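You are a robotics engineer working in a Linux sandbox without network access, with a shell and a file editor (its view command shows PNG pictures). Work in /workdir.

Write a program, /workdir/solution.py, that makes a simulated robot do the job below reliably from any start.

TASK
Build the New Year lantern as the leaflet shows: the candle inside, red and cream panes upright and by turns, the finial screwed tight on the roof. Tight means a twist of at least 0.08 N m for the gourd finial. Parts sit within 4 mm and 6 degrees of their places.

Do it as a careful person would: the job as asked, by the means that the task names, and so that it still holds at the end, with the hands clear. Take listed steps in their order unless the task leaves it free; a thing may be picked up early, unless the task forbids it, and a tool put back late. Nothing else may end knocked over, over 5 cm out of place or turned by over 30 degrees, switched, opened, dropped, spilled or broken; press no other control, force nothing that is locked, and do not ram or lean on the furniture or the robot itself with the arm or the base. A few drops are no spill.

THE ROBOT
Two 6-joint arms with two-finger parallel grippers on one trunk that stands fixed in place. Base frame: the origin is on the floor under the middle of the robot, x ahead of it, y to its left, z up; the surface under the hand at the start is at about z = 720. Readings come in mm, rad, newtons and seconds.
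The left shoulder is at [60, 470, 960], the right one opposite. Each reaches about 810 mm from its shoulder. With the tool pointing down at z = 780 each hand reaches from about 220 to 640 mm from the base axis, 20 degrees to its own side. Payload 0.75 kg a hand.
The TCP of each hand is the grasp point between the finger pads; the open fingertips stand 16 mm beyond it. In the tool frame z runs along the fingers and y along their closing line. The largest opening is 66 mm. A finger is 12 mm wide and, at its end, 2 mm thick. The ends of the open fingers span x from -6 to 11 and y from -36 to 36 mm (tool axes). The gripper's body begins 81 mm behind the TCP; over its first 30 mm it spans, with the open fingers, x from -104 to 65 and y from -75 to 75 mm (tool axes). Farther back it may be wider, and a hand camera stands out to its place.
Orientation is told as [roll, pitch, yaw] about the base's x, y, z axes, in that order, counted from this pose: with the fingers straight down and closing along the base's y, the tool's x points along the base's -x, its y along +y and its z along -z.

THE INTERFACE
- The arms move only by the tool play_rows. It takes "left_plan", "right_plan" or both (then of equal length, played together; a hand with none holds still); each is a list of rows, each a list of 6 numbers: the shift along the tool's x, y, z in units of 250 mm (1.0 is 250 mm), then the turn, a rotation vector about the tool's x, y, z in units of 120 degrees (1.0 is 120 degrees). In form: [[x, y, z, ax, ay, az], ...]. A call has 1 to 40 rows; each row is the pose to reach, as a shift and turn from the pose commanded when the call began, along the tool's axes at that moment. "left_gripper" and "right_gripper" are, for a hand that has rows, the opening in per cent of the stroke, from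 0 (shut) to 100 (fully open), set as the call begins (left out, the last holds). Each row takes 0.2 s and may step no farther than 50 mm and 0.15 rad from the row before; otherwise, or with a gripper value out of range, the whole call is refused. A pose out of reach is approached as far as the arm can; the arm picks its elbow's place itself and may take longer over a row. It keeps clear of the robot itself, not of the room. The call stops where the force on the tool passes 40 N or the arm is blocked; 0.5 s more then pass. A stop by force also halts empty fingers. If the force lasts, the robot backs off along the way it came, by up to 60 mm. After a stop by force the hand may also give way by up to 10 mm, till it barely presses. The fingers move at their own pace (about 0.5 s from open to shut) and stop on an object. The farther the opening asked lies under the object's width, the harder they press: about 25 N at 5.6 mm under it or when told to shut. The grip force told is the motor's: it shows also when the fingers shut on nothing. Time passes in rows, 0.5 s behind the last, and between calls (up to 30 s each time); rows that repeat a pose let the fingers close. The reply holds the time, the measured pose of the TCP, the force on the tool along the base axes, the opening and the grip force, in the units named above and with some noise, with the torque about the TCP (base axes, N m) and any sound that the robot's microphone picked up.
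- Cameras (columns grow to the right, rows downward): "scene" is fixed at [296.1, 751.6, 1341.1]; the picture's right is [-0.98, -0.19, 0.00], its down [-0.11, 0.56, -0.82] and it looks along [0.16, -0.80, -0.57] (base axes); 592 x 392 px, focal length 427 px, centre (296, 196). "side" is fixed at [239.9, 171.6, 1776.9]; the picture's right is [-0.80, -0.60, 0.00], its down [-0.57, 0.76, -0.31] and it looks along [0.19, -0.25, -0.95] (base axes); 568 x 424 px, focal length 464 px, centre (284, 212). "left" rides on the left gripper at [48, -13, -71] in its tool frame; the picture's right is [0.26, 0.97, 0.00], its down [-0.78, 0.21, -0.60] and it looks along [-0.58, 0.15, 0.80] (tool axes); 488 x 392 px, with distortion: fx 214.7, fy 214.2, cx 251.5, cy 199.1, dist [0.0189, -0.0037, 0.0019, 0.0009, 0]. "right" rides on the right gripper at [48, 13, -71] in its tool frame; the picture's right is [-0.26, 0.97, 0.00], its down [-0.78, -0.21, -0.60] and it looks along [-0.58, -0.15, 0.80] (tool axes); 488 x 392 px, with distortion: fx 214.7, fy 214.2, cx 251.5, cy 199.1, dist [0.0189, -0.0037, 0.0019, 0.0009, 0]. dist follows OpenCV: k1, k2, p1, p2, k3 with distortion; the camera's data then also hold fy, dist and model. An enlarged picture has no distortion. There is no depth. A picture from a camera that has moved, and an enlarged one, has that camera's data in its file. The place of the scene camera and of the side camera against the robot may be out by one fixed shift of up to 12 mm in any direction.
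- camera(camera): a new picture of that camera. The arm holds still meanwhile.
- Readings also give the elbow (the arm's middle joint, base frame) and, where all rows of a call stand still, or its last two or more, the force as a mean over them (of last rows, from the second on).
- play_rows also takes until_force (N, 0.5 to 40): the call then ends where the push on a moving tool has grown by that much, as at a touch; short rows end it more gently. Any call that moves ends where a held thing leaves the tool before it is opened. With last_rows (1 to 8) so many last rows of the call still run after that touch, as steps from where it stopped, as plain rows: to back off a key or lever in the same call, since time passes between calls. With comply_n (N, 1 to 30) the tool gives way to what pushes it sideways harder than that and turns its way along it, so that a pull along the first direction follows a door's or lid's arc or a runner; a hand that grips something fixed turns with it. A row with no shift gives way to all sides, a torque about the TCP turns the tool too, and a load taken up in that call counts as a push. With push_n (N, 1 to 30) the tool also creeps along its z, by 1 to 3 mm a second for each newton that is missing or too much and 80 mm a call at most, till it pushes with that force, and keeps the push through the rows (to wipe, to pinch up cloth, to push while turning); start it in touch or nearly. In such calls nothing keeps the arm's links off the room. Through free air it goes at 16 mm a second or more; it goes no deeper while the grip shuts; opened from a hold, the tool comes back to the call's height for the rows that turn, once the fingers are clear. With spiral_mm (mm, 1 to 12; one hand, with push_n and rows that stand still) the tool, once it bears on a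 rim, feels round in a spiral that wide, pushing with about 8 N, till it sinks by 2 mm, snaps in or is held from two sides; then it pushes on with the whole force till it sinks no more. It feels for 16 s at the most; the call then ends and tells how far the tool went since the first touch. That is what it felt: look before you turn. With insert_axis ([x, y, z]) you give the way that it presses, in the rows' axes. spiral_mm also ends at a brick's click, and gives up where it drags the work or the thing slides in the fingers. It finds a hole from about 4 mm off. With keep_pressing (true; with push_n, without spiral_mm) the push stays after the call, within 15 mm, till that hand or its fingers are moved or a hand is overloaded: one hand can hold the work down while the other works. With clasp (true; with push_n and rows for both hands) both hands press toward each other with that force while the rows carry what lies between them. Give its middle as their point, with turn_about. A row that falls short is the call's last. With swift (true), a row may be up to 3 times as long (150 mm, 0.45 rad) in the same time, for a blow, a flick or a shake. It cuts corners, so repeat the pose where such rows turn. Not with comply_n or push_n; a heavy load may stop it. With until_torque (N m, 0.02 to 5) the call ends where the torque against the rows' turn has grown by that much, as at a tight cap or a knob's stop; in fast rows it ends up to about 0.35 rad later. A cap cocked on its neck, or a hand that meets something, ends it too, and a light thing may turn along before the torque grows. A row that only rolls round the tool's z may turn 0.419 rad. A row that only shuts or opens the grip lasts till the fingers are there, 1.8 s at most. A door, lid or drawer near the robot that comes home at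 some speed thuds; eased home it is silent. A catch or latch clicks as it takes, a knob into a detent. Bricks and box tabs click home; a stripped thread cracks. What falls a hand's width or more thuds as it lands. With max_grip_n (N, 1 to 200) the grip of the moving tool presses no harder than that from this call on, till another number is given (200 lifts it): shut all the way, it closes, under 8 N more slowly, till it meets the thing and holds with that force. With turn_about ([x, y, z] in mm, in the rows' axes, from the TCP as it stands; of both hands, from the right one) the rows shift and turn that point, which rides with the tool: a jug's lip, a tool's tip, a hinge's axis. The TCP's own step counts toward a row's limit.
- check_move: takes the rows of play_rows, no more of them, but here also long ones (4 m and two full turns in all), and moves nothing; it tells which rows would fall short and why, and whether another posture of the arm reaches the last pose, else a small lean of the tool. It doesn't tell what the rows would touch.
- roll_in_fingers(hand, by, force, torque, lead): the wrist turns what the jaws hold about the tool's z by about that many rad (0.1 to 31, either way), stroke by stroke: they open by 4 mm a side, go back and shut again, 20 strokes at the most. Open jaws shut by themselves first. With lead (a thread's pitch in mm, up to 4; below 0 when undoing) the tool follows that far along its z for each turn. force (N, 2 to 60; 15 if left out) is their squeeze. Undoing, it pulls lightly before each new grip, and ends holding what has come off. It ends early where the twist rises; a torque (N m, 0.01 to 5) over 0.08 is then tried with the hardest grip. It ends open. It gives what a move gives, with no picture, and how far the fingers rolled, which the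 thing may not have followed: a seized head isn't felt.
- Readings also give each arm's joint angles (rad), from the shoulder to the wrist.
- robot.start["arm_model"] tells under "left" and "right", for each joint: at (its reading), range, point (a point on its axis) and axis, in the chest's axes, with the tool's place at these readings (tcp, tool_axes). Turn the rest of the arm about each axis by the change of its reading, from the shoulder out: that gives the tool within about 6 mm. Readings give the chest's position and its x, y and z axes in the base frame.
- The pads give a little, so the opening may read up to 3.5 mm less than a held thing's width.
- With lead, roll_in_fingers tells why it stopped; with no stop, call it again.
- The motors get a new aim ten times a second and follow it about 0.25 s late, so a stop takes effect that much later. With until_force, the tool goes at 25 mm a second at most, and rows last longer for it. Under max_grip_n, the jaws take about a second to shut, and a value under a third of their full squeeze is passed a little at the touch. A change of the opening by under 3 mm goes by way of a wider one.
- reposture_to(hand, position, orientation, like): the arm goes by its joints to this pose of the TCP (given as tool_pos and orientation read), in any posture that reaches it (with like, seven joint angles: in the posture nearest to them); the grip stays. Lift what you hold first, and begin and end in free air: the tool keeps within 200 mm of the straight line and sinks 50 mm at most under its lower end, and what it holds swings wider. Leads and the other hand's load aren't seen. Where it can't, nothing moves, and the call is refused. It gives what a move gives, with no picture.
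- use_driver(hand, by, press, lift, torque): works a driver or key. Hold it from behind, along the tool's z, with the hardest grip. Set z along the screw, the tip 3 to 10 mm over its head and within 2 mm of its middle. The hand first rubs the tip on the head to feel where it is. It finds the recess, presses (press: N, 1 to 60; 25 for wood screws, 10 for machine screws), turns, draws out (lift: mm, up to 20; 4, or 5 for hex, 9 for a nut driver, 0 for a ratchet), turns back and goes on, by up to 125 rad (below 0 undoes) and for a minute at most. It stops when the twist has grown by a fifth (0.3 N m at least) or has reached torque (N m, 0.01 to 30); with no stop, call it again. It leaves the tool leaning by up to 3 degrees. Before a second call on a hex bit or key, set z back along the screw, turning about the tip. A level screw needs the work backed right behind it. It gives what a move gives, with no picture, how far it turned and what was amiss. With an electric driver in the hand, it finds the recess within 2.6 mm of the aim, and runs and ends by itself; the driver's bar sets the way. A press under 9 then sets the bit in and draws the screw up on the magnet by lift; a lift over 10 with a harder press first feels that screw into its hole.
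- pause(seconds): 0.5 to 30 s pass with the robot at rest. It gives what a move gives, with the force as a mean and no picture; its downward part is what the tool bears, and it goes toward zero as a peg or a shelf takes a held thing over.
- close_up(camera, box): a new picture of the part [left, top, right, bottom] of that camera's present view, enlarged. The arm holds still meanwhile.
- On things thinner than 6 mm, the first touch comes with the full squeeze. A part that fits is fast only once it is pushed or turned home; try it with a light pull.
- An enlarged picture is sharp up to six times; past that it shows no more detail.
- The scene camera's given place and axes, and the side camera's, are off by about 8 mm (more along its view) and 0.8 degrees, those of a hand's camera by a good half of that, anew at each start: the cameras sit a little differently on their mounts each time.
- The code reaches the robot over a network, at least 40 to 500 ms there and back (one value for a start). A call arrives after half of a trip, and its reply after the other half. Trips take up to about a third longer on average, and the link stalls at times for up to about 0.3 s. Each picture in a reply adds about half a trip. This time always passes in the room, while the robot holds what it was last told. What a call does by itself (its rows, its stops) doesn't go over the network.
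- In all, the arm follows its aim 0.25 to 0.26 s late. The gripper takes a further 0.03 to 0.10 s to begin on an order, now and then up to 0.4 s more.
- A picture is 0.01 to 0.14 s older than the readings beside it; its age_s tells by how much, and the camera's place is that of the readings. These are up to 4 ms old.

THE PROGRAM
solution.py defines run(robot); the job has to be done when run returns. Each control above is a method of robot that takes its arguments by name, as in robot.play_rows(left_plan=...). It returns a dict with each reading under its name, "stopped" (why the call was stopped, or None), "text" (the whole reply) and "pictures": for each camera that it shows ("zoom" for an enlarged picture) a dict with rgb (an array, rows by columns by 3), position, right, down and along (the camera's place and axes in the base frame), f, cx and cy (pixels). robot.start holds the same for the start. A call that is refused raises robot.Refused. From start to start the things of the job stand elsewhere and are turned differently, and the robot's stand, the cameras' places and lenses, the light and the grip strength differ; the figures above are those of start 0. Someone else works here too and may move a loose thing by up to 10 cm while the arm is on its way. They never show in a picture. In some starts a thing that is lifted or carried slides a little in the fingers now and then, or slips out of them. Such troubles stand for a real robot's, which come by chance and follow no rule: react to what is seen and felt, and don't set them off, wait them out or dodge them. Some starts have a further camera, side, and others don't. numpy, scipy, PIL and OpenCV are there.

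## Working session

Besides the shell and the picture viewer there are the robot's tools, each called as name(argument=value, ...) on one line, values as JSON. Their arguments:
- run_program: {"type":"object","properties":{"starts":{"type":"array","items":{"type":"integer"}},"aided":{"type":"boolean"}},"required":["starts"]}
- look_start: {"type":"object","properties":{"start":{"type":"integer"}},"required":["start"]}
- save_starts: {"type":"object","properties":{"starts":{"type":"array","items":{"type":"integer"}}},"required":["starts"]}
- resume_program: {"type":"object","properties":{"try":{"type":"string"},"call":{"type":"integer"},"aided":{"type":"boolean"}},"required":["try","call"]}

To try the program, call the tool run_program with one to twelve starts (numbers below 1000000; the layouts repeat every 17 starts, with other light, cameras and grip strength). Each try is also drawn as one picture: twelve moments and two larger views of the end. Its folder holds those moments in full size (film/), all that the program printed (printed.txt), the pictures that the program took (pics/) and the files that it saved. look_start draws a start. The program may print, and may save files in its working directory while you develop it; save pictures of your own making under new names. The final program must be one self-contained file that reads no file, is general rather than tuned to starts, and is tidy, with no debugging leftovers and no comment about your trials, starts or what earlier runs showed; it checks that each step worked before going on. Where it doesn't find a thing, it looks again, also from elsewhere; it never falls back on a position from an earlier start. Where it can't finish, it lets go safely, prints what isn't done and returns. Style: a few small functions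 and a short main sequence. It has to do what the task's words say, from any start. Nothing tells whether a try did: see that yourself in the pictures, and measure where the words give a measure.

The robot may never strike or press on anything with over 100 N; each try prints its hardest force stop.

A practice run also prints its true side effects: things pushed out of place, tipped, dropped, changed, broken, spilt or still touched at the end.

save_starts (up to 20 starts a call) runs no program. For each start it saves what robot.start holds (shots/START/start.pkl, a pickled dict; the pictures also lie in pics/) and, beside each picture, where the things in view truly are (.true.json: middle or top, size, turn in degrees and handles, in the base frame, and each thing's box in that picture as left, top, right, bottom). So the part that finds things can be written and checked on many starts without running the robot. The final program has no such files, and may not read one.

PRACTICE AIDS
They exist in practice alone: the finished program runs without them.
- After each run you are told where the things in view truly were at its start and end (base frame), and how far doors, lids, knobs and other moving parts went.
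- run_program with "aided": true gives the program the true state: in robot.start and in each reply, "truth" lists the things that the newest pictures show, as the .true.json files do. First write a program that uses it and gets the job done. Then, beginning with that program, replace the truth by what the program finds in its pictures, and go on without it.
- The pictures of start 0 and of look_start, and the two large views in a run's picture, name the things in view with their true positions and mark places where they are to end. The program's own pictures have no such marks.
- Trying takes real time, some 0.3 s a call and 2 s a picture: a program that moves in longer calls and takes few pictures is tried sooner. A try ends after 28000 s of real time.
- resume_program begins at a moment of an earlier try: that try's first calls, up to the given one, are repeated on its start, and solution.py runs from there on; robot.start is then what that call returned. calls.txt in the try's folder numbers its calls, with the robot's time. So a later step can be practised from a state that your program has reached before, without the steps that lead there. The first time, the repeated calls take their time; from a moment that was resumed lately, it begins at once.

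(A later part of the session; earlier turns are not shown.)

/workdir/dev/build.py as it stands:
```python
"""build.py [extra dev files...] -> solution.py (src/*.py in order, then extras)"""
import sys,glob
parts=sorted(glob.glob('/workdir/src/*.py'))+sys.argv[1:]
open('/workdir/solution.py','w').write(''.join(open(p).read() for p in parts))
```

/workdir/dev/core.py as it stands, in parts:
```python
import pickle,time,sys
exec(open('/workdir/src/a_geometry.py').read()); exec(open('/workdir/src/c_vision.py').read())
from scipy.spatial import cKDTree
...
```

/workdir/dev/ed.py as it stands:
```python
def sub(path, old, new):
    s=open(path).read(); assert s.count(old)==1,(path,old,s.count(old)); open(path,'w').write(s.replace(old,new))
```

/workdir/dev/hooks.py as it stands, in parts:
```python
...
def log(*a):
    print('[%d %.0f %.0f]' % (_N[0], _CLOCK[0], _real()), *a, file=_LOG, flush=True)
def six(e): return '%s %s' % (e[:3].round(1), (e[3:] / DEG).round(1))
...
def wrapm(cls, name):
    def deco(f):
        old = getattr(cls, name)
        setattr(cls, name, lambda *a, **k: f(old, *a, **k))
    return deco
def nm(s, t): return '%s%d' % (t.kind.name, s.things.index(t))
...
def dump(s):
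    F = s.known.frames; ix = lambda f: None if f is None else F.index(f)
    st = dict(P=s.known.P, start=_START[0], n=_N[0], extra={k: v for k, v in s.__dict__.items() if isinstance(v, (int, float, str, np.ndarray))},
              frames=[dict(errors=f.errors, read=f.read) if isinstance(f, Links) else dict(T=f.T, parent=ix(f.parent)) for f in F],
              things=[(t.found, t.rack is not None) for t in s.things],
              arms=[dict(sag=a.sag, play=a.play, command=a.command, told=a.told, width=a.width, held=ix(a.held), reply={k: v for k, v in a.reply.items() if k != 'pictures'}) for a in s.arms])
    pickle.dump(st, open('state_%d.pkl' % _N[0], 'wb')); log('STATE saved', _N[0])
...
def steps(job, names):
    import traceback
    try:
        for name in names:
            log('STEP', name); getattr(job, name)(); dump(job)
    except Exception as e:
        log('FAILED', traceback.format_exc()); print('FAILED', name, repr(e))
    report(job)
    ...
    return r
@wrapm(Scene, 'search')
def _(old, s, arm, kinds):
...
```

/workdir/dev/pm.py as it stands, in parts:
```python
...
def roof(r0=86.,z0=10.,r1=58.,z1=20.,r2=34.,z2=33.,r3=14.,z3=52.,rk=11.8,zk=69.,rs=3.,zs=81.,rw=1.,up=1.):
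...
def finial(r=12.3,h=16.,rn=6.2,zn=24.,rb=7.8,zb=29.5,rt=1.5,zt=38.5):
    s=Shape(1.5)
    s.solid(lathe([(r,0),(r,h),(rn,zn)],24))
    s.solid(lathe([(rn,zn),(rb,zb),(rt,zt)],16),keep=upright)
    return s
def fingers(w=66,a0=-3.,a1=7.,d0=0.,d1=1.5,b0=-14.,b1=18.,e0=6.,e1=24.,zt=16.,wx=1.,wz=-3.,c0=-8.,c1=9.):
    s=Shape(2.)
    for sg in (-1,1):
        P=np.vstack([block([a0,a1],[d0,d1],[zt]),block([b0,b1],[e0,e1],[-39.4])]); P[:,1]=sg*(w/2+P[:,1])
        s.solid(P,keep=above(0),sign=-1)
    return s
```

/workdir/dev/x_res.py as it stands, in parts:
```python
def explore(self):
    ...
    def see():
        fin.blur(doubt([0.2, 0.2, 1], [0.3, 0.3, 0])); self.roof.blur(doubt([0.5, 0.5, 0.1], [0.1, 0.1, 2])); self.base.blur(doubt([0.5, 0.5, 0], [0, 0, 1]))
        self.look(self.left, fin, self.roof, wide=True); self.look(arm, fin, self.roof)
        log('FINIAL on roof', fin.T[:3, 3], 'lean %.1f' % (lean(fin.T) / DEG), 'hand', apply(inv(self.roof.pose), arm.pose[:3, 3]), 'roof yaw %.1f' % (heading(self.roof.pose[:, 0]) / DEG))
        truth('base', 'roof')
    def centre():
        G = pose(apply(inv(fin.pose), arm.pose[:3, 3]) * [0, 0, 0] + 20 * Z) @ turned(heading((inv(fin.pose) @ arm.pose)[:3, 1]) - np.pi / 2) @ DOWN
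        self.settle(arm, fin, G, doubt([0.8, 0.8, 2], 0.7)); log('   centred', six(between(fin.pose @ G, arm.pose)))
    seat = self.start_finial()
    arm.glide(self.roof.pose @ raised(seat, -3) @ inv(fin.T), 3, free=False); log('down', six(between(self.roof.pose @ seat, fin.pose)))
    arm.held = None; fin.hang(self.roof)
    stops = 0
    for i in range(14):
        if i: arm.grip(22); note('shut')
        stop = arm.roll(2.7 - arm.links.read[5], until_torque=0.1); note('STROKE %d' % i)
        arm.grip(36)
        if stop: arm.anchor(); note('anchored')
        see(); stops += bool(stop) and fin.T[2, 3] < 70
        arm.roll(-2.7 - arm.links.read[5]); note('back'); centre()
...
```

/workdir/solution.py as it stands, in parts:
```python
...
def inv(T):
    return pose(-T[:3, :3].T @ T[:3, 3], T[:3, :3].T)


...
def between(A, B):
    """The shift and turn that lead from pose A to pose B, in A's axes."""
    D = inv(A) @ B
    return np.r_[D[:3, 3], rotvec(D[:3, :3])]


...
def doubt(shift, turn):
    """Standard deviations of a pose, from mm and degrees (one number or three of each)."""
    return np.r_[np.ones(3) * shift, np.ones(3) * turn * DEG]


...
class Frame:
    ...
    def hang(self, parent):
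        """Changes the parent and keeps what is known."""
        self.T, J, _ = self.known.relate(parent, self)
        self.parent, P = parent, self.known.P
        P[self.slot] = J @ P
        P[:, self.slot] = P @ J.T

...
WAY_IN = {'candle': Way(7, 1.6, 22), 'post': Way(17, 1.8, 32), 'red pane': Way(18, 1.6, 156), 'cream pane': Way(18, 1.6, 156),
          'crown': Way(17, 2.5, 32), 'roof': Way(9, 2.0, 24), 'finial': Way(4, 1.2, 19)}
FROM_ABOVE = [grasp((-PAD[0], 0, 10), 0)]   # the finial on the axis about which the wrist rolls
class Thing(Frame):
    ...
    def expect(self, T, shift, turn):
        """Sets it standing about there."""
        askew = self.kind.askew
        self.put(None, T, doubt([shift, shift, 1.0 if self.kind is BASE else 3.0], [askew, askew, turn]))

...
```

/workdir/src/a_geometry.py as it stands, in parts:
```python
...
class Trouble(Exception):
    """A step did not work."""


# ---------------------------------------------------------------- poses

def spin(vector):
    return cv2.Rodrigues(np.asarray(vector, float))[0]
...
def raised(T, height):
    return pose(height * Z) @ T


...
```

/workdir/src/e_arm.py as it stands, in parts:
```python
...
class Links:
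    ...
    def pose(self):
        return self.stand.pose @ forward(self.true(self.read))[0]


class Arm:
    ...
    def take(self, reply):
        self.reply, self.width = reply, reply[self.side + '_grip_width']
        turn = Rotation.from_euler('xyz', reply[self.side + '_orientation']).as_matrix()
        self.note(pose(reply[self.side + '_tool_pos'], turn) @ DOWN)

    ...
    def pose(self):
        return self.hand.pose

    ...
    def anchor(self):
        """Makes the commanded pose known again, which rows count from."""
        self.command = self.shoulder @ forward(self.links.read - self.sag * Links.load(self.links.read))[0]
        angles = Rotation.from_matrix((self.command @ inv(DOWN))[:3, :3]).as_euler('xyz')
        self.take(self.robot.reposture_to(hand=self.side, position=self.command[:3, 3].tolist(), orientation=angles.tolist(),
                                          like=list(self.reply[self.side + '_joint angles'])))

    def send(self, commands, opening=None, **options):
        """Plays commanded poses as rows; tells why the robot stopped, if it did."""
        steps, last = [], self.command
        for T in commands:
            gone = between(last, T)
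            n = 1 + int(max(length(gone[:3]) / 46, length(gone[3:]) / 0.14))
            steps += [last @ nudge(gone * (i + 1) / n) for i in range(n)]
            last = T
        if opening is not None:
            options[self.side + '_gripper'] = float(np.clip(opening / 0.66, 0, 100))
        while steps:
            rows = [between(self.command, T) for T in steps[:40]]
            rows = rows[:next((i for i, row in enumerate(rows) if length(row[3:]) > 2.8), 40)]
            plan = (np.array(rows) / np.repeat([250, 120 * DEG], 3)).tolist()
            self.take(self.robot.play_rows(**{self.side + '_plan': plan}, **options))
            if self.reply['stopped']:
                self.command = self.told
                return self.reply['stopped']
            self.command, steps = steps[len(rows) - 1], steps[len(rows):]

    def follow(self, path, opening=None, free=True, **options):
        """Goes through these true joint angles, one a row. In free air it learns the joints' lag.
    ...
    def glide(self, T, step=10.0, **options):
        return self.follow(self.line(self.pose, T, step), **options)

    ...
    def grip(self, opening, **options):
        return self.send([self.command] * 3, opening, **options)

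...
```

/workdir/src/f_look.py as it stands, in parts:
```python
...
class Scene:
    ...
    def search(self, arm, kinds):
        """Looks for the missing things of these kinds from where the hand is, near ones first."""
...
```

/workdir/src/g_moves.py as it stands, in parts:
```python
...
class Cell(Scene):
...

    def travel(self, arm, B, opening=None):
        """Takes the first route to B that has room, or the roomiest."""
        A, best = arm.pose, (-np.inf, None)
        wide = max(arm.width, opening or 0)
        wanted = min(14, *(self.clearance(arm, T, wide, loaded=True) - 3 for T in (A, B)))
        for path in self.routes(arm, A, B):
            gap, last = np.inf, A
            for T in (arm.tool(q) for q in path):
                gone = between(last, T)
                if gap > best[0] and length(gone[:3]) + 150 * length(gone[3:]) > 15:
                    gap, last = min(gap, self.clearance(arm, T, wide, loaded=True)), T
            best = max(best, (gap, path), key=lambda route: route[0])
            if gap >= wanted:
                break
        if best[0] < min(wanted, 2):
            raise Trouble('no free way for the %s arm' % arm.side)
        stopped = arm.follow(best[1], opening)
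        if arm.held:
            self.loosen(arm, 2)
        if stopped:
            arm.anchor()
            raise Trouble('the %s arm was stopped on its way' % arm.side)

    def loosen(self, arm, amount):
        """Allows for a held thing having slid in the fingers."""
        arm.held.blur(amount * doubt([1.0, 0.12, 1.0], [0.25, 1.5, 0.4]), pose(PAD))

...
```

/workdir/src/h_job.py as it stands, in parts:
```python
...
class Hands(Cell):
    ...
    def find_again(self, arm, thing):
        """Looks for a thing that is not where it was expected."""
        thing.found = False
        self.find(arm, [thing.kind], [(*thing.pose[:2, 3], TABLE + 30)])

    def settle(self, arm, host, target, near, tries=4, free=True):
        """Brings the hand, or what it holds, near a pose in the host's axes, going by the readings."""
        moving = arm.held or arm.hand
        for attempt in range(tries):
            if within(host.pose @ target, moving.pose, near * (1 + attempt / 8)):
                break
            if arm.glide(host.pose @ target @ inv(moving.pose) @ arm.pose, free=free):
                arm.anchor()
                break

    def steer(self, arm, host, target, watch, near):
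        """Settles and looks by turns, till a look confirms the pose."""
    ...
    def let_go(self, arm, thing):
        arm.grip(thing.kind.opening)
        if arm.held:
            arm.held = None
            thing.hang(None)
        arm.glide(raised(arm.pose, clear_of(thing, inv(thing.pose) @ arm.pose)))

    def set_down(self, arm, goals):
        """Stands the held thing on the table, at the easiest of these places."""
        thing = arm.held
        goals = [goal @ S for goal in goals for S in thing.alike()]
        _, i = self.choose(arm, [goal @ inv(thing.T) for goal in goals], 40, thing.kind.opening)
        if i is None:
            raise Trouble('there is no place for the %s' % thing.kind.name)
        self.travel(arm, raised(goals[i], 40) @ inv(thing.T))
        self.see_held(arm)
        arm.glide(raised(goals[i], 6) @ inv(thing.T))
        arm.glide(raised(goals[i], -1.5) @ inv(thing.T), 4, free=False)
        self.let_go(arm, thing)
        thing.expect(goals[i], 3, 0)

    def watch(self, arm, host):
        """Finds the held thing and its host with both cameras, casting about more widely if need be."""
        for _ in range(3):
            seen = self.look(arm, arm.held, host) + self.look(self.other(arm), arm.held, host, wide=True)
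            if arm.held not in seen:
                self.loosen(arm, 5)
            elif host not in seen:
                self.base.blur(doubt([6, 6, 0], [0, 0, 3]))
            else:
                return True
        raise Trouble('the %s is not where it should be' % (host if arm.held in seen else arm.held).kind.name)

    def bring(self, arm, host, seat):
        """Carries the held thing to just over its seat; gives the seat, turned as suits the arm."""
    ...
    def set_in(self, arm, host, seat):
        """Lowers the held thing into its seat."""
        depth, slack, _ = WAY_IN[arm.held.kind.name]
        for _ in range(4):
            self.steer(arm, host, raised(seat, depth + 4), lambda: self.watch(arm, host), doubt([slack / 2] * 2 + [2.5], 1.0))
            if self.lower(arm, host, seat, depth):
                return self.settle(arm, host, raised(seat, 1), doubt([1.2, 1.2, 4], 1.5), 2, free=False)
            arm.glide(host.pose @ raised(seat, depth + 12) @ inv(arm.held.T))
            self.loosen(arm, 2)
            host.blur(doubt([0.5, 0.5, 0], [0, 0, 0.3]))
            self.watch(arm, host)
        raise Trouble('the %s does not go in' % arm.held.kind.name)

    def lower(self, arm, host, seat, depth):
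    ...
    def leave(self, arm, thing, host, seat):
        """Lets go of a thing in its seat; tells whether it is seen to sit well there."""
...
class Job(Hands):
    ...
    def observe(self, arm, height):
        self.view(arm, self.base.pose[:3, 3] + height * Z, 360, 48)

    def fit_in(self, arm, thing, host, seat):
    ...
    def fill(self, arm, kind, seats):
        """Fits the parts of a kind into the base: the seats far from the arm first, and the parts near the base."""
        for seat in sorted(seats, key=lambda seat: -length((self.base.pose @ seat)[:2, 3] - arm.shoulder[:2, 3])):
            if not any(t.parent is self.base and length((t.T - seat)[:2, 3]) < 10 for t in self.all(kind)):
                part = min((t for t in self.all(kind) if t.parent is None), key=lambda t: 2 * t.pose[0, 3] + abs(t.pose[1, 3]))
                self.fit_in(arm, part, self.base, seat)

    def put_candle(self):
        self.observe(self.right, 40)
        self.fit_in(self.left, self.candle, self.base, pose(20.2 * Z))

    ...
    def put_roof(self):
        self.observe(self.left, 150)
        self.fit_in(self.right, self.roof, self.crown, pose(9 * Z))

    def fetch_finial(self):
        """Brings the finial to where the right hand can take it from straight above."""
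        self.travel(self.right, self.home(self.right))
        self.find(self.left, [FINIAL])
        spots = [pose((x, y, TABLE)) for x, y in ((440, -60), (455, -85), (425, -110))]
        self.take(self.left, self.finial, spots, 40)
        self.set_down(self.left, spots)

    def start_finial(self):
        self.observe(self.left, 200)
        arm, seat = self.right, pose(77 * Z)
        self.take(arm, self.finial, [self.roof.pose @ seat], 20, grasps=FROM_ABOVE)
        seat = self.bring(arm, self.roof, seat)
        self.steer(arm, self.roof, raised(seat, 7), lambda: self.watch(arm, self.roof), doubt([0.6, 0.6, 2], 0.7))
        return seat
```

View /workdir/runs/016_start0/film.png

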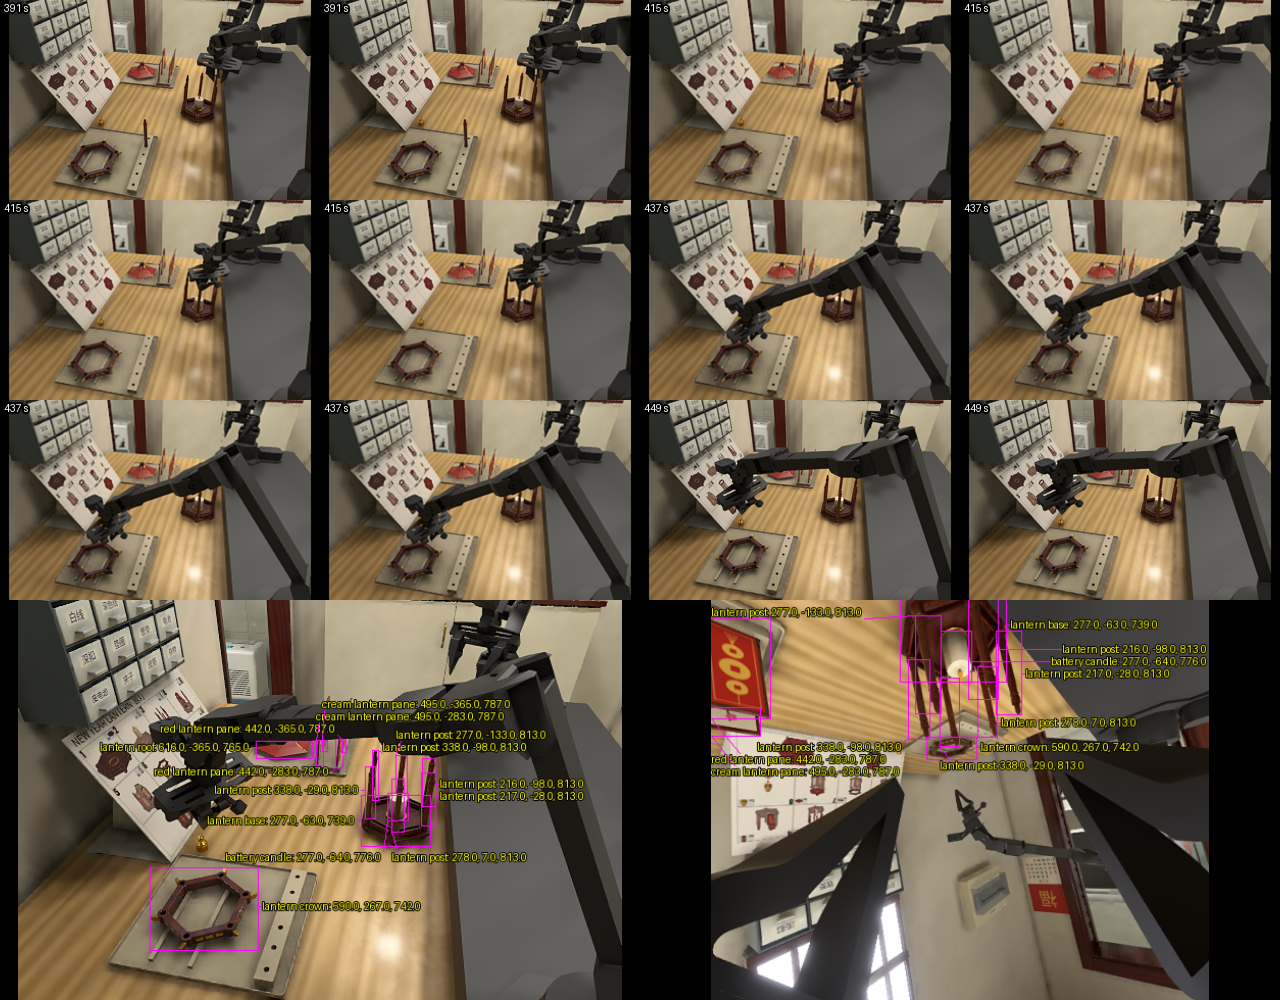

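```bash
cd /workdir; grep -h "STOPPED\|text:" runs/0{08,09,10,11,12,14,16}*/log.txt | sed 's/^\[[^]]*\] *//' | sed 's/[0-9.]\+/N/g' | sort | uniq -c | sort -rn | head -30; for r in 010_start0 010_start13 010_start5 011_start0 011_start5 012_start0 014_start0; do echo $r $(grep -c lifted runs/$r/log.txt) $(cat runs/$r/printed.txt | head -3); done
```

```text
     27 text: left joints allow a turn about the tool's z of: [N, -N]
     24 text: right joints allow a turn about the tool's z of: [N, -N]
      8 text: strokes: N
      8 text: fingers rolled: N
      6 text: stopped: the arm has no room for the strokes
      6 STOPPED roll_in_fingers the arm has no room for the strokes
      1 text: stopped: the twist at the wrist rose to the torque asked for
      1 text: stopped in row N (left hand): the held thing left the tool; the commanded pose is now the measured one
      1 STOPPED roll_in_fingers the twist at the wrist rose to the torque asked for
      1 STOPPED play_rows stopped in row N (left hand): the held thing left the tool; the commanded pose is now the measured one
010_start0 0
010_start13 0
010_start5 0
011_start0 7 FAILED put_posts Trouble('the post was not found')
011_start5 7 FAILED put_posts Trouble('the post was not found')
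012_start0 9 FAILED put_roof Trouble('the roof does not go in')
014_start0 5grep: runs/008*/log.txt: No such file or directory
grep: runs/009*/log.txt: No such file or directory
```

```bash
cd /workdir; python3 - <<'E'
import re,glob,numpy as np
for r in '010_start0 010_start13 010_start5 011_start0 011_start5 012_start0 014_start0 016_start0'.split():
    held=None
    for l in open('runs/%s/log.txt'%r):
        m=re.search(r'FIT (.*)',l)
        if m: held=m.group(1).strip(); on=False
        if 'grip' in l and re.search(r'grip . 0 ',l): on=True
        if 'grip' in l and not re.search(r'grip . 0 ',l): on=False
        m=re.search(r'measure . (.*?) score ([\d.]+).*moved \[(.*?)\] \[(.*?)\]',l)
        if m and held and on and m.group(1)==held:
            a=np.array(m.group(3).split(),float); b=np.array(m.group(4).split(),float)
            if np.abs(a).max()>3 or np.abs(b[:2]).max()>2.5: print(r,l.strip()[:200])
E
```

```text
012_start0 [464 615 1590]     measure r cream pane13 score 0.81 amount 281 f 366 moved [0.8 3.1 0.6] [ 0.7 -0.5 -0.1] sd [0.8 4.4 1.6] [2.3 0.5 0.7]
```

```bash
cd /workdir; for r in 012 014 016; do echo $r; grep -A28 "FIT crown" runs/${r}_start0/log.txt | grep -v "steer \|move l" | cut -c1-200; done; ls runs/016_start0/ov | tail -5
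```

```text
012
[541 749 1986] FIT crown14
[541 749 1986]   plan l crown14 cost 0.78 tilt 22 q [-0.39  0.98  1.29 -0.11  0.5   0.2 ]
[542 755 1991]   travel l [573. 249. 786.] err [1.6 0.2 2.1] [ 0.   0.3 -0. ] q [-0.39  0.91  1.29 -0.14  0.53  0.19] cpu 0.1
[543 755 1993]     measure l crown14 score 0.68 amount 799 f 343 moved [ 1.  -0.5 -0.1] [ 0.1  0.  -0.1] sd [1.3 1.3 1. ] [2. 2. 1.]
[545 758 1996]     measure l crown14 score 0.65 amount 516 f 305 moved [-0.1 -0.1 -0.1] [-0.3 -0.1  0.1] sd [0.4 0.3 0.4] [0.2 0.2 0.1]
[545 758 1996]   steered True
[546 759 1998]   grip l 0 width 11.1 force 25.2 moved [ 0.5 -0.3 -0.2] [ 0.1 -0.  -0. ]
[548 762 2003]     measure l crown14 score 0.68 amount 401 f 297 moved [-0.9  1.2  0.2] [-0.2  0.2  0.2] sd [0.9 1.5 1.6] [2.  1.2 0.7]
[548 762 2003]   lifted crown14 True pad in thing [-49.82 -34.82   9.55] lean 0.6
[549 770 2012]   travel l [217. -64. 920.] err [ 1.2 -0.6 -0. ] [-0.1 -0.1 -0.2] q [-1.24  0.68  1.18 -0.2   0.87  0.39] cpu 0.2
[550 770 2013]     measure l base0 score 0.77 amount 43 f 295 moved [ 0.1 -0.3 -0.1] [-0. -0. -0.] sd [0.7 0.8 0.7] [0.2 0.2 0.2]
[550 770 2014]     measure l crown14 score 0.66 amount 404 f 295 moved [-0.2  0.1 -0.1] [ 0.   0.2 -0. ] sd [1.2 1.9 2.1] [2.6 1.6 0.8]
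[551 770 2016]     measure r base0 score 0.52 amount 508 f 503 moved [ 0.4  0.6 -0.6] [0.1 0.  0. ] sd [1.2 1.1 1.1] [0.2 0.2 0.2]
[551 770 2016]     measure r crown14 score 0.75 amount 1116 f 503 moved [-0.   0.2 -0.3] [-0.  -0.4  0.1] sd [0.5 0.9 0.7] [0.2 0.2 0.2]
[553 773 2020]     measure l base0 score 0.67 amount 118 f 306 moved [ 0.1  0.1 -0.4] [ 0. -0. -0.] sd [0.4 0.4 0.6] [0.1 0.1 0.2]
[553 773 2020]     measure l crown14 score 0.66 amount 402 f 306 moved [-0.1 -0.   0. ] [-0.  0. -0.] sd [0.3 0.2 0.3] [0.1 0.2 0.1]
[554 773 2022]     measure r base0 score 0.52 amount 515 f 515 moved [-0.6 -0.3  0.4] [0. 0. 0.] sd [0.8 0.5 0.8] [0.1 0.1 0.1]
[554 773 2022]     measure r crown14 score 0.73 amount 1121 f 515 moved [-0.1 -0.1 -0.1] [ 0.  -0.1  0. ] sd [0.2 0.9 0.4] [0.1 0.1 0.2]
[554 773 2022]   steered True
[556 778 2030]   pressed True [ 0.6 -0.6  0.3] [ 0.  -0.1 -0.2] force [1.2, -2.9, 0.5]
[557 780 2032]   grip l 28 width 28.1 force 0.0 moved [-0.4 -0.3 -0. ] [ 0.1 -0.1 -0.1]
014
[369 432 71] FIT crown14
[369 432 71]   plan l crown14 cost 0.18 tilt 22 q [-0.39  0.98  1.29 -0.12  0.5   0.21]
[370 440 76]   travel l [572. 249. 786.] err [-0.7 -0.4 -0.4] [0.1 0.2 0.2] q [-0.39  0.91  1.29 -0.15  0.54  0.19] cpu 0.1
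[371 440 78]     measure l crown14 score 0.69 amount 810 f 349 moved [ 0.9 -0.6  0.4] [ 0.1 -0.  -0. ] sd [1.3 1.3 1. ] [2. 2. 1.]
[373 442 82]     measure l crown14 score 0.64 amount 538 f 304 moved [-0.2 -0.2 -0.4] [-0.3 -0.1  0.1] sd [0.4 0.3 0.4] [0.2 0.2 0.1]
[373 442 82]   steered True
[374 444 83]   grip l 0 width 11.1 force 25.0 moved [-0.1  0.1 -0.5] [ 0.1 -0.  -0. ]
[376 447 88]     measure l crown14 score 0.69 amount 423 f 297 moved [ 0.1 -0.4 -0.4] [-0.6 -0.   0. ] sd [0.9 1.5 1.6] [2.  1.2 0.7]
[376 447 88]   lifted crown14 True pad in thing [-50.65 -33.45  10.05] lean 0.8
[377 455 97]   travel l [216. -63. 921.] err [ 1.8  1.2 -0.6] [-0.2  0.1 -0.1] q [-1.24  0.68  1.17 -0.19  0.88  0.38] cpu 0.2
[378 455 99]     measure l base0 score 0.77 amount 135 f 295 moved [ 0.4 -0.3 -0.5] [ 0. -0. -0.] sd [0.7 0.7 0.7] [0.2 0.2 0.2]
[378 455 99]     measure l crown14 score 0.68 amount 421 f 295 moved [-0.1 -0.  -0.2] [0.  0.1 0. ] sd [1.2 1.9 2.1] [2.6 1.6 0.8]
[379 455 101]     measure r base0 score 0.68 amount 1055 f 491 moved [-0.7  0.  -1.3] [-0.1  0.1  0.1] sd [1.  0.9 1. ] [0.1 0.1 0.2]
[379 455 101]     measure r crown14 score 0.75 amount 1116 f 491 moved [-0.5  0.1  1. ] [ 0.1 -0.3  0.1] sd [0.5 0.9 0.7] [0.2 0.2 0.2]
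[381 458 106]     measure l base0 score 0.81 amount 225 f 306 moved [ 0.1 -0.1 -0.3] [ 0. -0.  0.] sd [0.4 0.4 0.6] [0.1 0.1 0.2]
[381 458 107]     measure l crown14 score 0.67 amount 419 f 306 moved [ 0.  -0.1 -0.1] [-0.   0.  -0.1] sd [0.3 0.2 0.3] [0.1 0.1 0.1]
[382 458 108]     measure r base0 score 0.69 amount 1002 f 515 moved [ 0.4  0.1 -0.3] [0. 0. 0.] sd [0.8 0.4 0.8] [0.1 0.1 0.1]
[382 458 108]     measure r crown14 score 0.76 amount 1139 f 515 moved [ 0.3 -0.2  0.1] [ 0.  -0.1  0. ] sd [0.2 0.8 0.4] [0.1 0.1 0.2]
[382 458 108]   steered True
[384 463 118]   pressed True [-0.7  0.9  0.9] [ 0.1 -0.  -0.2] force [1.2, -2.7, 0.0]
[384 463 118]   release at [-0.7  0.9  0.9] [ 0.1 -0.  -0.2]
[385 465 121]   grip l 28 width 28.1 force 0.0 moved [-0.1  0.3 -0.2] [ 0.2 -0.1  0. ]
016
[366 430 72] FIT crown14
[366 430 72]   plan l crown14 cost 0.18 tilt 22 q [-0.39  0.98  1.29 -0.12  0.5   0.21]
[367 437 78]   travel l [572. 249. 786.] err [-0.8  0.8 -0.5] [ 0.1 -0.1  0. ] q [-0.39  0.9   1.29 -0.15  0.53  0.19] cpu 0.1
[368 437 80]     measure l crown14 score 0.70 amount 812 f 350 moved [ 1.2 -0.6 -0. ] [-0.1 -0.2 -0.1] sd [1.3 1.3 1. ] [2. 2. 1.]
[370 440 83]     measure l crown14 score 0.65 amount 521 f 303 moved [-0.4 -0.2  0.1] [-0.1  0.   0. ] sd [0.4 0.3 0.4] [0.2 0.2 0.1]
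[370 440 83]   steered True
[371 442 86]   grip l 0 width 11.1 force 25.4 moved [ 0.2 -0.1 -0.2] [ 0.1  0.  -0. ]
[373 445 91]     measure l crown14 score 0.69 amount 417 f 297 moved [-0.1  0.   1. ] [-0.4  0.1 -0. ] sd [0.9 1.5 1.6] [2.  1.2 0.7]
[373 445 91]   lifted crown14 True pad in thing [-50.43 -33.83   8.76] lean 0.6
[374 448 95] STOPPED play_rows stopped in row 9 (left hand): the held thing left the tool; the commanded pose is now the measured one
[374 448 95]    text: stopped in row 9 (left hand): the held thing left the tool; the commanded pose is now the measured one
[375 449 96] FAILED Traceback (most recent call last):
  File "solution.py", line 1437, in steps
    log('STEP', name); getattr(job, name)(); dump(job)
                       ~~~~~~~~~~~~~~~~~~^^
  File "solution.py", line 1285, in put_crown
    self.fit_in(self.left, self.crown, self.base, pose(148 * Z))
    ~~~~~~~~~~~^^^^^^^^^^^^^^^^^^^^^^^^^^^^^^^^^^^^^^^^^^^^^^^^^
  File "solution.py", line 1357, in <lambda>
    setattr(cls, name, lambda *a, **k: f(old, *a, **k))
                                       ~^^^^^^^^^^^^^^
  File "solution.py", line 1427, in _
    log('FIT', nm(s, thing)); r = old(s, arm, thing, host, seat, *a, **k)
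                                  ~~~^^^^^^^^^^^^^^^^^^^^^^^^^^^^^^^^^^^^
  File "solution.py", line 1257, in fit_in
    place = self.bring(arm, host, seat)
0365_16.jpg
0365_17.jpg
0368_18.jpg
0370_19.jpg
0373_20.jpg
```

```bash
cd /workdir; python3 - <<'E'
exec(open('dev/ed.py').read())
sub('src/a_geometry.py', '''    """A step did not work."""
''', '''    """A step did not work."""


class Slipped(Trouble):
    """The held thing has left the fingers."""
''')
sub('src/e_arm.py', '''            self.take(self.robot.play_rows(**{self.side + '_plan': plan}, **options))
            if self.reply['stopped']:
                self.command = self.told
                return self.reply['stopped']
            self.command, steps = steps[len(rows) - 1], steps[len(rows):]
''', '''            before = self.width
            self.take(self.robot.play_rows(**{self.side + '_plan': plan}, **options))
            stopped = self.reply['stopped']
            self.command, steps = self.told if stopped else steps[len(rows) - 1], steps[len(rows):]
            if self.held and (self.width < min(before, self.held.kind.width) * 0.6 - 1 or 'left the tool' in (stopped or '')):
                raise Slipped('the %s slipped out' % self.held.kind.name)
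            if stopped:
                return stopped
''')
sub('src/g_moves.py', '''    def travel(self, arm, B, opening=None):
        """Takes the first route to B that has room, or the roomiest."""
        A, best''', '''    def route(self, arm, B, opening):
        """The first route to B that has room, or the roomiest."""
        A, best''')
sub('src/g_moves.py', '''        stopped = arm.follow(best[1], opening)
        if arm.held:
            self.loosen(arm, 2)
        if stopped:
            arm.anchor()
            raise Trouble('the %s arm was stopped on its way' % arm.side)
''', '''        return best[1]

    def travel(self, arm, B, opening=None):
        """Goes to B through free air; after a stop it rises a little and sets out anew."""
        for _ in range(3):
            stopped = arm.follow(self.route(arm, B, opening), opening)
            if arm.held:
                self.loosen(arm, 2)
            if not stopped:
                return
            arm.anchor()
            arm.glide(raised(arm.pose, 25))
        raise Trouble('the %s arm was stopped on its way' % arm.side)
''')
sub('src/h_job.py', '''    def settle(self, arm, host''', '''    def recover(self, arm, thing):
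        """Finds a thing that has slipped out of the fingers."""
        arm.held, thing.found = None, False
        thing.hang(None)
        arm.anchor()
        self.find_again(arm, thing)

    def settle(self, arm, host''')
sub('src/h_job.py', '''        for _ in range(3):
            self.take(arm, thing, [host.pose @ seat], WAY_IN[thing.kind.name].rise)
            place = self.bring(arm, host, seat)
            self.set_in(arm, host, place)
            if self.leave(arm, thing, host, place):
                return
''', '''        for _ in range(4):
            try:
                self.take(arm, thing, [host.pose @ seat], WAY_IN[thing.kind.name].rise)
                place = self.bring(arm, host, seat)
                self.set_in(arm, host, place)
                if self.leave(arm, thing, host, place):
                    return
            except Slipped:
                self.recover(arm, thing)
''')
sub('src/h_job.py', '''        arm.grip(thing.kind.opening)
        if arm.held:
            arm.held = None
            thing.hang(None)
''', '''        if arm.held:
            arm.held = None
            thing.hang(None)
        arm.grip(thing.kind.opening)
''')
sub('dev/hooks.py', '''@wrapm(Scene, 'search')''', '''@wrapm(Hands, 'recover')
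def _(old, s, arm, thing):
    log('SLIPPED', nm(s, thing), 'believed', thing.pose[:3, 3], 'width', arm.width); print('SLIPPED', nm(s, thing), _N[0]); dump(s); return old(s, arm, thing)
@wrapm(Scene, 'search')''')
E
python3 dev/build.py dev/hooks.py dev/x_res.py; python3 -m py_compile solution.py; grep -h "grip . 0 " runs/012_start0/log.txt | cut -c1-100
```

```text
[349 406 988]   grip l 0 width 11.1 force 25.0 moved [ 0.7 -0.5 -0.4] [ 0.1 -0.  -0.1]
[370 441 1081]   grip r 0 width 4.1 force 24.3 moved [-1.  -1.2  0.1] [ 0.1 -0.2  0. ]
[404 504 1215]   grip r 0 width 4.1 force 24.9 moved [-0.8 -1.3 -0. ] [ 0.1 -0.  -0.1]
[424 545 1341]   grip r 0 width 4.1 force 25.2 moved [-1.1 -0.6 -0.5] [-0.  -0.1  0. ]
[462 612 1581]   grip r 0 width 4.1 force 24.9 moved [-0.6 -1.5  0.5] [ 0.3 -0.  -0. ]
[484 657 1733]   grip r 0 width 4.1 force 25.4 moved [-0.8 -0.9 -0.2] [ 0.1 -0.2 -0. ]
[507 699 1865]   grip r 0 width 4.1 force 25.4 moved [-1.2 -1.  -0.2] [ 0.1 -0.1  0. ]
[546 759 1998]   grip l 0 width 11.1 force 25.2 moved [ 0.5 -0.3 -0.2] [ 0.1 -0.  -0. ]
[570 812 2070]   grip r 0 width 22.9 force 25.2 moved [-0.4 -0.3 -0. ] [ 0.  -0.1  0.1]
```

resume_program(try="011_start0", call=341, aided=true)

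```text
start 0: the program ran to its end; ended at 540 s after 78 calls; force stops 0; side effects: none; picture: runs/017_start0/film.png
truly, at the start (base frame, mm): lantern base middle [535.0, -50.0, 739.0], turned -90.0 degrees; lantern post middle [450.0, 365.0, 798.0], turned -90.0 degrees; lantern post middle [450.0, 325.0, 798.0], turned -90.0 degrees; lantern post middle [450.0, 285.0, 798.0], turned -90.0 degrees; lantern post middle [450.0, 245.0, 798.0], turned -90.0 degrees; lantern post middle [450.0, 205.0, 798.0], turned -90.0 degrees; lantern post middle [450.0, 165.0, 798.0], turned -90.0 degrees; lantern crown middle [605.0, 295.0, 742.0], turned -90.0 degrees; battery candle middle [520.0, 170.0, 761.0], turned -90.0 degrees; red lantern pane middle [442.0, -283.0, 787.0], turned -90.0 degrees; cream lantern pane middle [442.0, -447.0, 787.0], turned -90.0 degrees; red lantern pane middle [442.0, -365.0, 787.0], turned -90.0 degrees; cream lantern pane middle [495.0, -283.0, 787.0], turned -90.0 degrees; red lantern pane middle [501.0, -447.0, 787.0], turned -90.0 degrees; cream lantern pane middle [495.0, -365.0, 787.0], turned -90.0 degrees; lantern roof middle [616.0, -365.0, 765.0], turned -90.0 degrees
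truly, at the end (base frame, mm): lantern base middle [277.0, -63.0, 739.0], turned -90.0 degrees; lantern post middle [217.0, -28.0, 813.0], turned -135.0 degrees; lantern post middle [338.0, -29.0, 813.0], turned 166.0 degrees; lantern post middle [216.0, -98.0, 813.0], turned 136.0 degrees; lantern post middle [338.0, -98.0, 813.0], turned 165.0 degrees; lantern post middle [278.0, 7.0, 813.0], turned -104.0 degrees; lantern post middle [277.0, -133.0, 813.0], turned -164.0 degrees; lantern crown middle [278.0, -64.0, 877.0], turned -150.0 degrees; battery candle middle [277.0, -64.0, 776.0], turned -60.0 degrees; red lantern pane middle [441.0, -283.0, 787.0], turned -90.0 degrees; cream lantern pane middle [441.0, -447.0, 787.0], turned -90.0 degrees; red lantern pane middle [441.0, -365.0, 787.0], turned -90.0 degrees; cream lantern pane middle [494.0, -283.0, 787.0], turned -90.0 degrees; red lantern pane middle [502.0, -447.0, 787.0], turned -90.0 degrees; cream lantern pane middle [494.0, -365.0, 787.0], turned -90.0 degrees; lantern roof middle [277.0, -64.0, 918.0], turned -31.0 degrees
FAILED fetch_finial Slipped('the finial slipped out')
```

```bash
cd /workdir; grep -A60 "STEP fetch_finial" runs/017_start0/log.txt | grep -v "^  \|^Trace" | cut -c1-220 | head -50; tail -8 runs/017_start0/calls.txt
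```

```text
[409 515 337] STEP fetch_finial
[410 522 349]   travel r [ 300. -380. 1030.] err [ 0.3 -0.5 -0.2] [ 0.2 -0.1 -0.1] q [ 0.35 -0.44  2.1  -0.03  1.07 -0.08] cpu 0.1
[411 526 359]   travel l [533. 264. 963.] err [ 0.7 -0.1 -1.1] [0.1 0.  0.2] q [-0.41  0.48  1.38 -0.04  0.81 -0.02] cpu 0.0
[411 526 359] STATE saved 411
[412 526 361]  guesses left finial 3 [0.46 0.4  0.24]
[413 526 363]   confirm finial [665. 115. 723.] True 0.61 [666.73 113.23 722.15]
[413 526 363]   plan l finial16 cost 1.33 tilt 44 q [-0.53  1.34  0.75  0.01  0.29 -0.02]
[414 532 374]   travel l [662. 116. 794.] err [0.5 1.4 0.3] [-0.2  0.2  0.1] q [-0.53  1.21  0.79 -0.03  0.33 -0.03] cpu 0.0
[415 532 375]     measure l finial16 score 0.54 amount 156 f 645 moved [ 1.3 -1.  -1.8] [-0.1  0.   0. ] sd [2.1 1.9 2.2] [0.6 0.6 0.3]
[416 535 381]      move l 9 by [ -1. 119. -51. -18. -71.  13.] miss [-0.1 -2.  -0.8  5.   8.  -4.8]
[417 535 383]     measure l finial16 score 0.55 amount 147 f 666 moved [ 0.1 -0.1 -0.7] [-0.   0.3 -0. ] sd [0.9 0.5 0.7] [0.4 0.5 0.3]
[417 535 383]    steer l finial16 True before [-0.1  0.2 -0.8] [-0.1  0.3  0. ] after [-0.2  0.  -1.7] [-0.3  0.1  0.1]
[417 535 383]   steered True
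[418 537 387]   grip l 0 width 24.1 force 24.7 moved [-0.3 -0.  -0.1] [ 0.2 -0.1  0.1]
[419 540 394] STOPPED play_rows stopped in row 10 (left hand): the held thing left the tool; the commanded pose is now the measured one
[419 540 394]    text: stopped in row 10 (left hand): the held thing left the tool; the commanded pose is now the measured one
[419 540 394] FAILED Traceback (most recent call last):
<run_path>.Slipped: the finial slipped out

[419 540 394]    thing base0 [276.7 -59.7 745.8] foot 720.0 yaw 30.7 lean 0.2
[419 540 394]    thing candle1 [277.  -60.2 778. ] foot 741.5 yaw 30.6 lean 0.2
[419 540 394]    thing post2 [336.8 -24.1 813.4] foot 741.4 yaw -104.4 lean 0.4
[419 540 394]    thing post3 [216.7 -94.9 814.3] foot 742.3 yaw -134.3 lean 0.1
[419 540 394]    thing post4 [216.  -25.  813.7] foot 741.7 yaw -44.3 lean 0.1
[419 540 394]    thing post5 [ 277.5 -129.4  814.1] foot 742.1 yaw -74.3 lean 0.6
[419 540 394]    thing post6 [337.7 -93.6 813.6] foot 741.6 yaw -104.5 lean 0.3
[419 540 394]    thing post7 [276.   10.5 813.7] foot 741.7 yaw -29.3 lean 0.3
[419 540 394]    thing red pane8 [ 445.3 -358.8  787.1] foot 725.1 yaw 0.8 lean 2.2
[419 540 394]    thing red pane9 [ 443.7 -277.2  787.5] foot 725.6 yaw 0.5 lean 2.4
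[419 540 394]    thing red pane10 [ 506.2 -439.8  787. ] foot 725.1 yaw 1.3 lean 4.3
[419 540 394]    thing cream pane11 [ 446.6 -440.6  788. ] foot 726.1 yaw 0.9 lean 2.7
[419 540 394]    thing cream pane12 [ 497.7 -358.1  787.4] foot 725.4 yaw 0.7 lean 1.8
412 526.7 s close_up
413 527.1 s close_up
414 531.8 s play_rows
415 532.0 s close_up
416 535.0 s play_rows
417 535.2 s close_up
418 536.8 s play_rows
419 539.5 s play_rows
```

View /workdir/runs/017_start0/film.png

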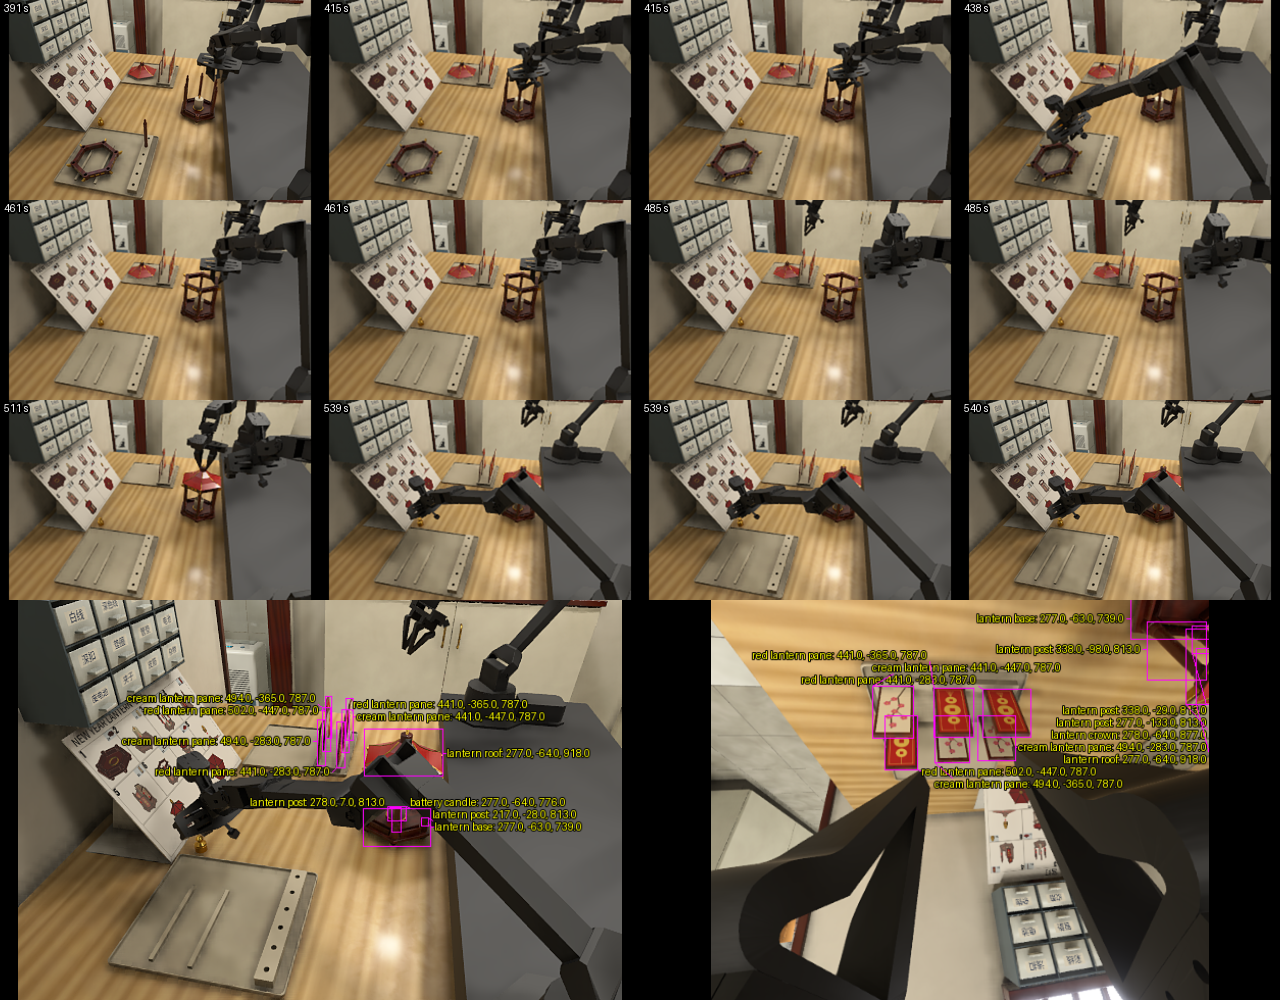

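```bash
cd /workdir; python3 - <<'E'
exec(open('dev/ed.py').read())
sub('src/h_job.py', '''    def recover(self, arm, thing):
''', '''    def persist(self, attempt, arm, thing, *details):
        """Makes an attempt with a thing till it works, finding the thing again whenever it slips out."""
        for _ in range(5):
            try:
                if attempt(arm, thing, *details):
                    return
            except Slipped:
                self.recover(arm, thing)
        raise Trouble('the %s could not be put in its place' % thing.kind.name)

    def recover(self, arm, thing):
''')
sub('src/h_job.py', '''        for _ in range(4):
            try:
                self.take(arm, thing, [host.pose @ seat], WAY_IN[thing.kind.name].rise)
                place = self.bring(arm, host, seat)
                self.set_in(arm, host, place)
                if self.leave(arm, thing, host, place):
                    return
            except Slipped:
                self.recover(arm, thing)
        raise Trouble('the %s does not sit well' % thing.kind.name)
''', '''        self.take(arm, thing, [host.pose @ seat], WAY_IN[thing.kind.name].rise)
        place = self.bring(arm, host, seat)
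        self.set_in(arm, host, place)
        return self.leave(arm, thing, host, place)
''')
sub('src/h_job.py', "self.fit_in(arm, part, self.base, seat)", "self.persist(self.fit_in, arm, part, self.base, seat)")
sub('src/h_job.py', "self.fit_in(self.left, self.candle,", "self.persist(self.fit_in, self.left, self.candle,")
sub('src/h_job.py', "self.fit_in(self.left, self.crown,", "self.persist(self.fit_in, self.left, self.crown,")
sub('src/h_job.py', "self.fit_in(self.right, self.roof,", "self.persist(self.fit_in, self.right, self.roof,")
sub('src/h_job.py', '''        self.take(self.left, self.finial, spots, 40)
        self.set_down(self.left, spots)

    def start_finial(self):
        self.observe(self.left, 200)
        arm, seat = self.right, pose(77 * Z)
        self.take(arm, self.finial, [self.roof.pose @ seat], 20, grasps=FROM_ABOVE)
        seat = self.bring(arm, self.roof, seat)
        self.steer(arm, self.roof, raised(seat, 7), lambda: self.watch(arm, self.roof), doubt([0.6, 0.6, 2], 0.7))
        return seat
''', '''        self.persist(self.shift, self.left, self.finial, spots)

    def start_finial(self, arm, finial):
        seat = pose(77 * Z)
        self.take(arm, finial, [self.roof.pose @ seat], 20, grasps=FROM_ABOVE)
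        seat = self.bring(arm, self.roof, seat)
        self.steer(arm, self.roof, raised(seat, 7), lambda: self.watch(arm, self.roof), doubt([0.6, 0.6, 2], 0.7))
        arm.glide(self.roof.pose @ raised(seat, -3) @ inv(finial.T), 3, free=False)
        return True
''')
sub('src/h_job.py', '''    def set_down(self, arm, goals):
        """Stands the held thing on the table, at the easiest of these places."""
        thing = arm.held
        goals =''', '''    def shift(self, arm, thing, goals):
        """Stands a thing on the table, at the easiest of these places."""
        self.take(arm, thing, goals, 40)
        goals =''')
sub('src/h_job.py', '''        thing.expect(goals[i], 3, 0)
''', '''        thing.expect(goals[i], 3, 0)
        return True
''')
sub('dev/x_res.py', '''    seat = self.start_finial()
    arm.glide(self.roof.pose @ raised(seat, -3) @ inv(fin.T), 3, free=False); log('down', six(between(self.roof.pose @ seat, fin.pose)))
''', '''    self.observe(self.left, 200); self.persist(self.start_finial, arm, fin)
''')
E
python3 dev/build.py dev/hooks.py dev/x_res.py; python3 -m py_compile solution.py
```

```text
(no output)
```

resume_program(try="011_start0", call=341, aided=true)

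```text
start 0: the program ran to its end; ended at 784 s after 243 calls; force stops 0; side effects: none; picture: runs/018_start0/film.png
truly, at the start (base frame, mm): lantern base middle [535.0, -50.0, 739.0], turned -90.0 degrees; lantern post middle [450.0, 365.0, 798.0], turned -90.0 degrees; lantern post middle [450.0, 325.0, 798.0], turned -90.0 degrees; lantern post middle [450.0, 285.0, 798.0], turned -90.0 degrees; lantern post middle [450.0, 245.0, 798.0], turned -90.0 degrees; lantern post middle [450.0, 205.0, 798.0], turned -90.0 degrees; lantern post middle [450.0, 165.0, 798.0], turned -90.0 degrees; lantern crown middle [605.0, 295.0, 742.0], turned -90.0 degrees; battery candle middle [520.0, 170.0, 761.0], turned -90.0 degrees; red lantern pane middle [442.0, -283.0, 787.0], turned -90.0 degrees; cream lantern pane middle [442.0, -447.0, 787.0], turned -90.0 degrees; red lantern pane middle [442.0, -365.0, 787.0], turned -90.0 degrees; cream lantern pane middle [495.0, -283.0, 787.0], turned -90.0 degrees; red lantern pane middle [501.0, -447.0, 787.0], turned -90.0 degrees; cream lantern pane middle [495.0, -365.0, 787.0], turned -90.0 degrees; lantern roof middle [616.0, -365.0, 765.0], turned -90.0 degrees
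truly, at the end (base frame, mm): lantern base middle [275.0, -59.0, 739.0], turned -94.0 degrees; lantern post middle [217.0, -20.0, 813.0], turned -143.0 degrees; lantern post middle [338.0, -29.0, 813.0], turned 162.0 degrees; lantern post middle [212.0, -90.0, 813.0], turned 130.0 degrees; lantern post middle [332.0, -99.0, 813.0], turned -138.0 degrees; lantern post middle [281.0, 11.0, 813.0], turned -109.0 degrees; lantern post middle [270.0, -129.0, 813.0], turned -170.0 degrees; lantern crown middle [275.0, -60.0, 877.0], turned -155.0 degrees; battery candle middle [274.0, -59.0, 776.0], turned -63.0 degrees; red lantern pane middle [441.0, -283.0, 787.0], turned -90.0 degrees; cream lantern pane middle [441.0, -447.0, 787.0], turned -90.0 degrees; red lantern pane middle [441.0, -365.0, 787.0], turned -90.0 degrees; cream lantern pane middle [494.0, -283.0, 787.0], turned -90.0 degrees; red lantern pane middle [502.0, -447.0, 787.0], turned -90.0 degrees; cream lantern pane middle [494.0, -365.0, 787.0], turned -90.0 degrees; lantern roof middle [275.0, -59.0, 918.0], turned -34.0 degrees
```

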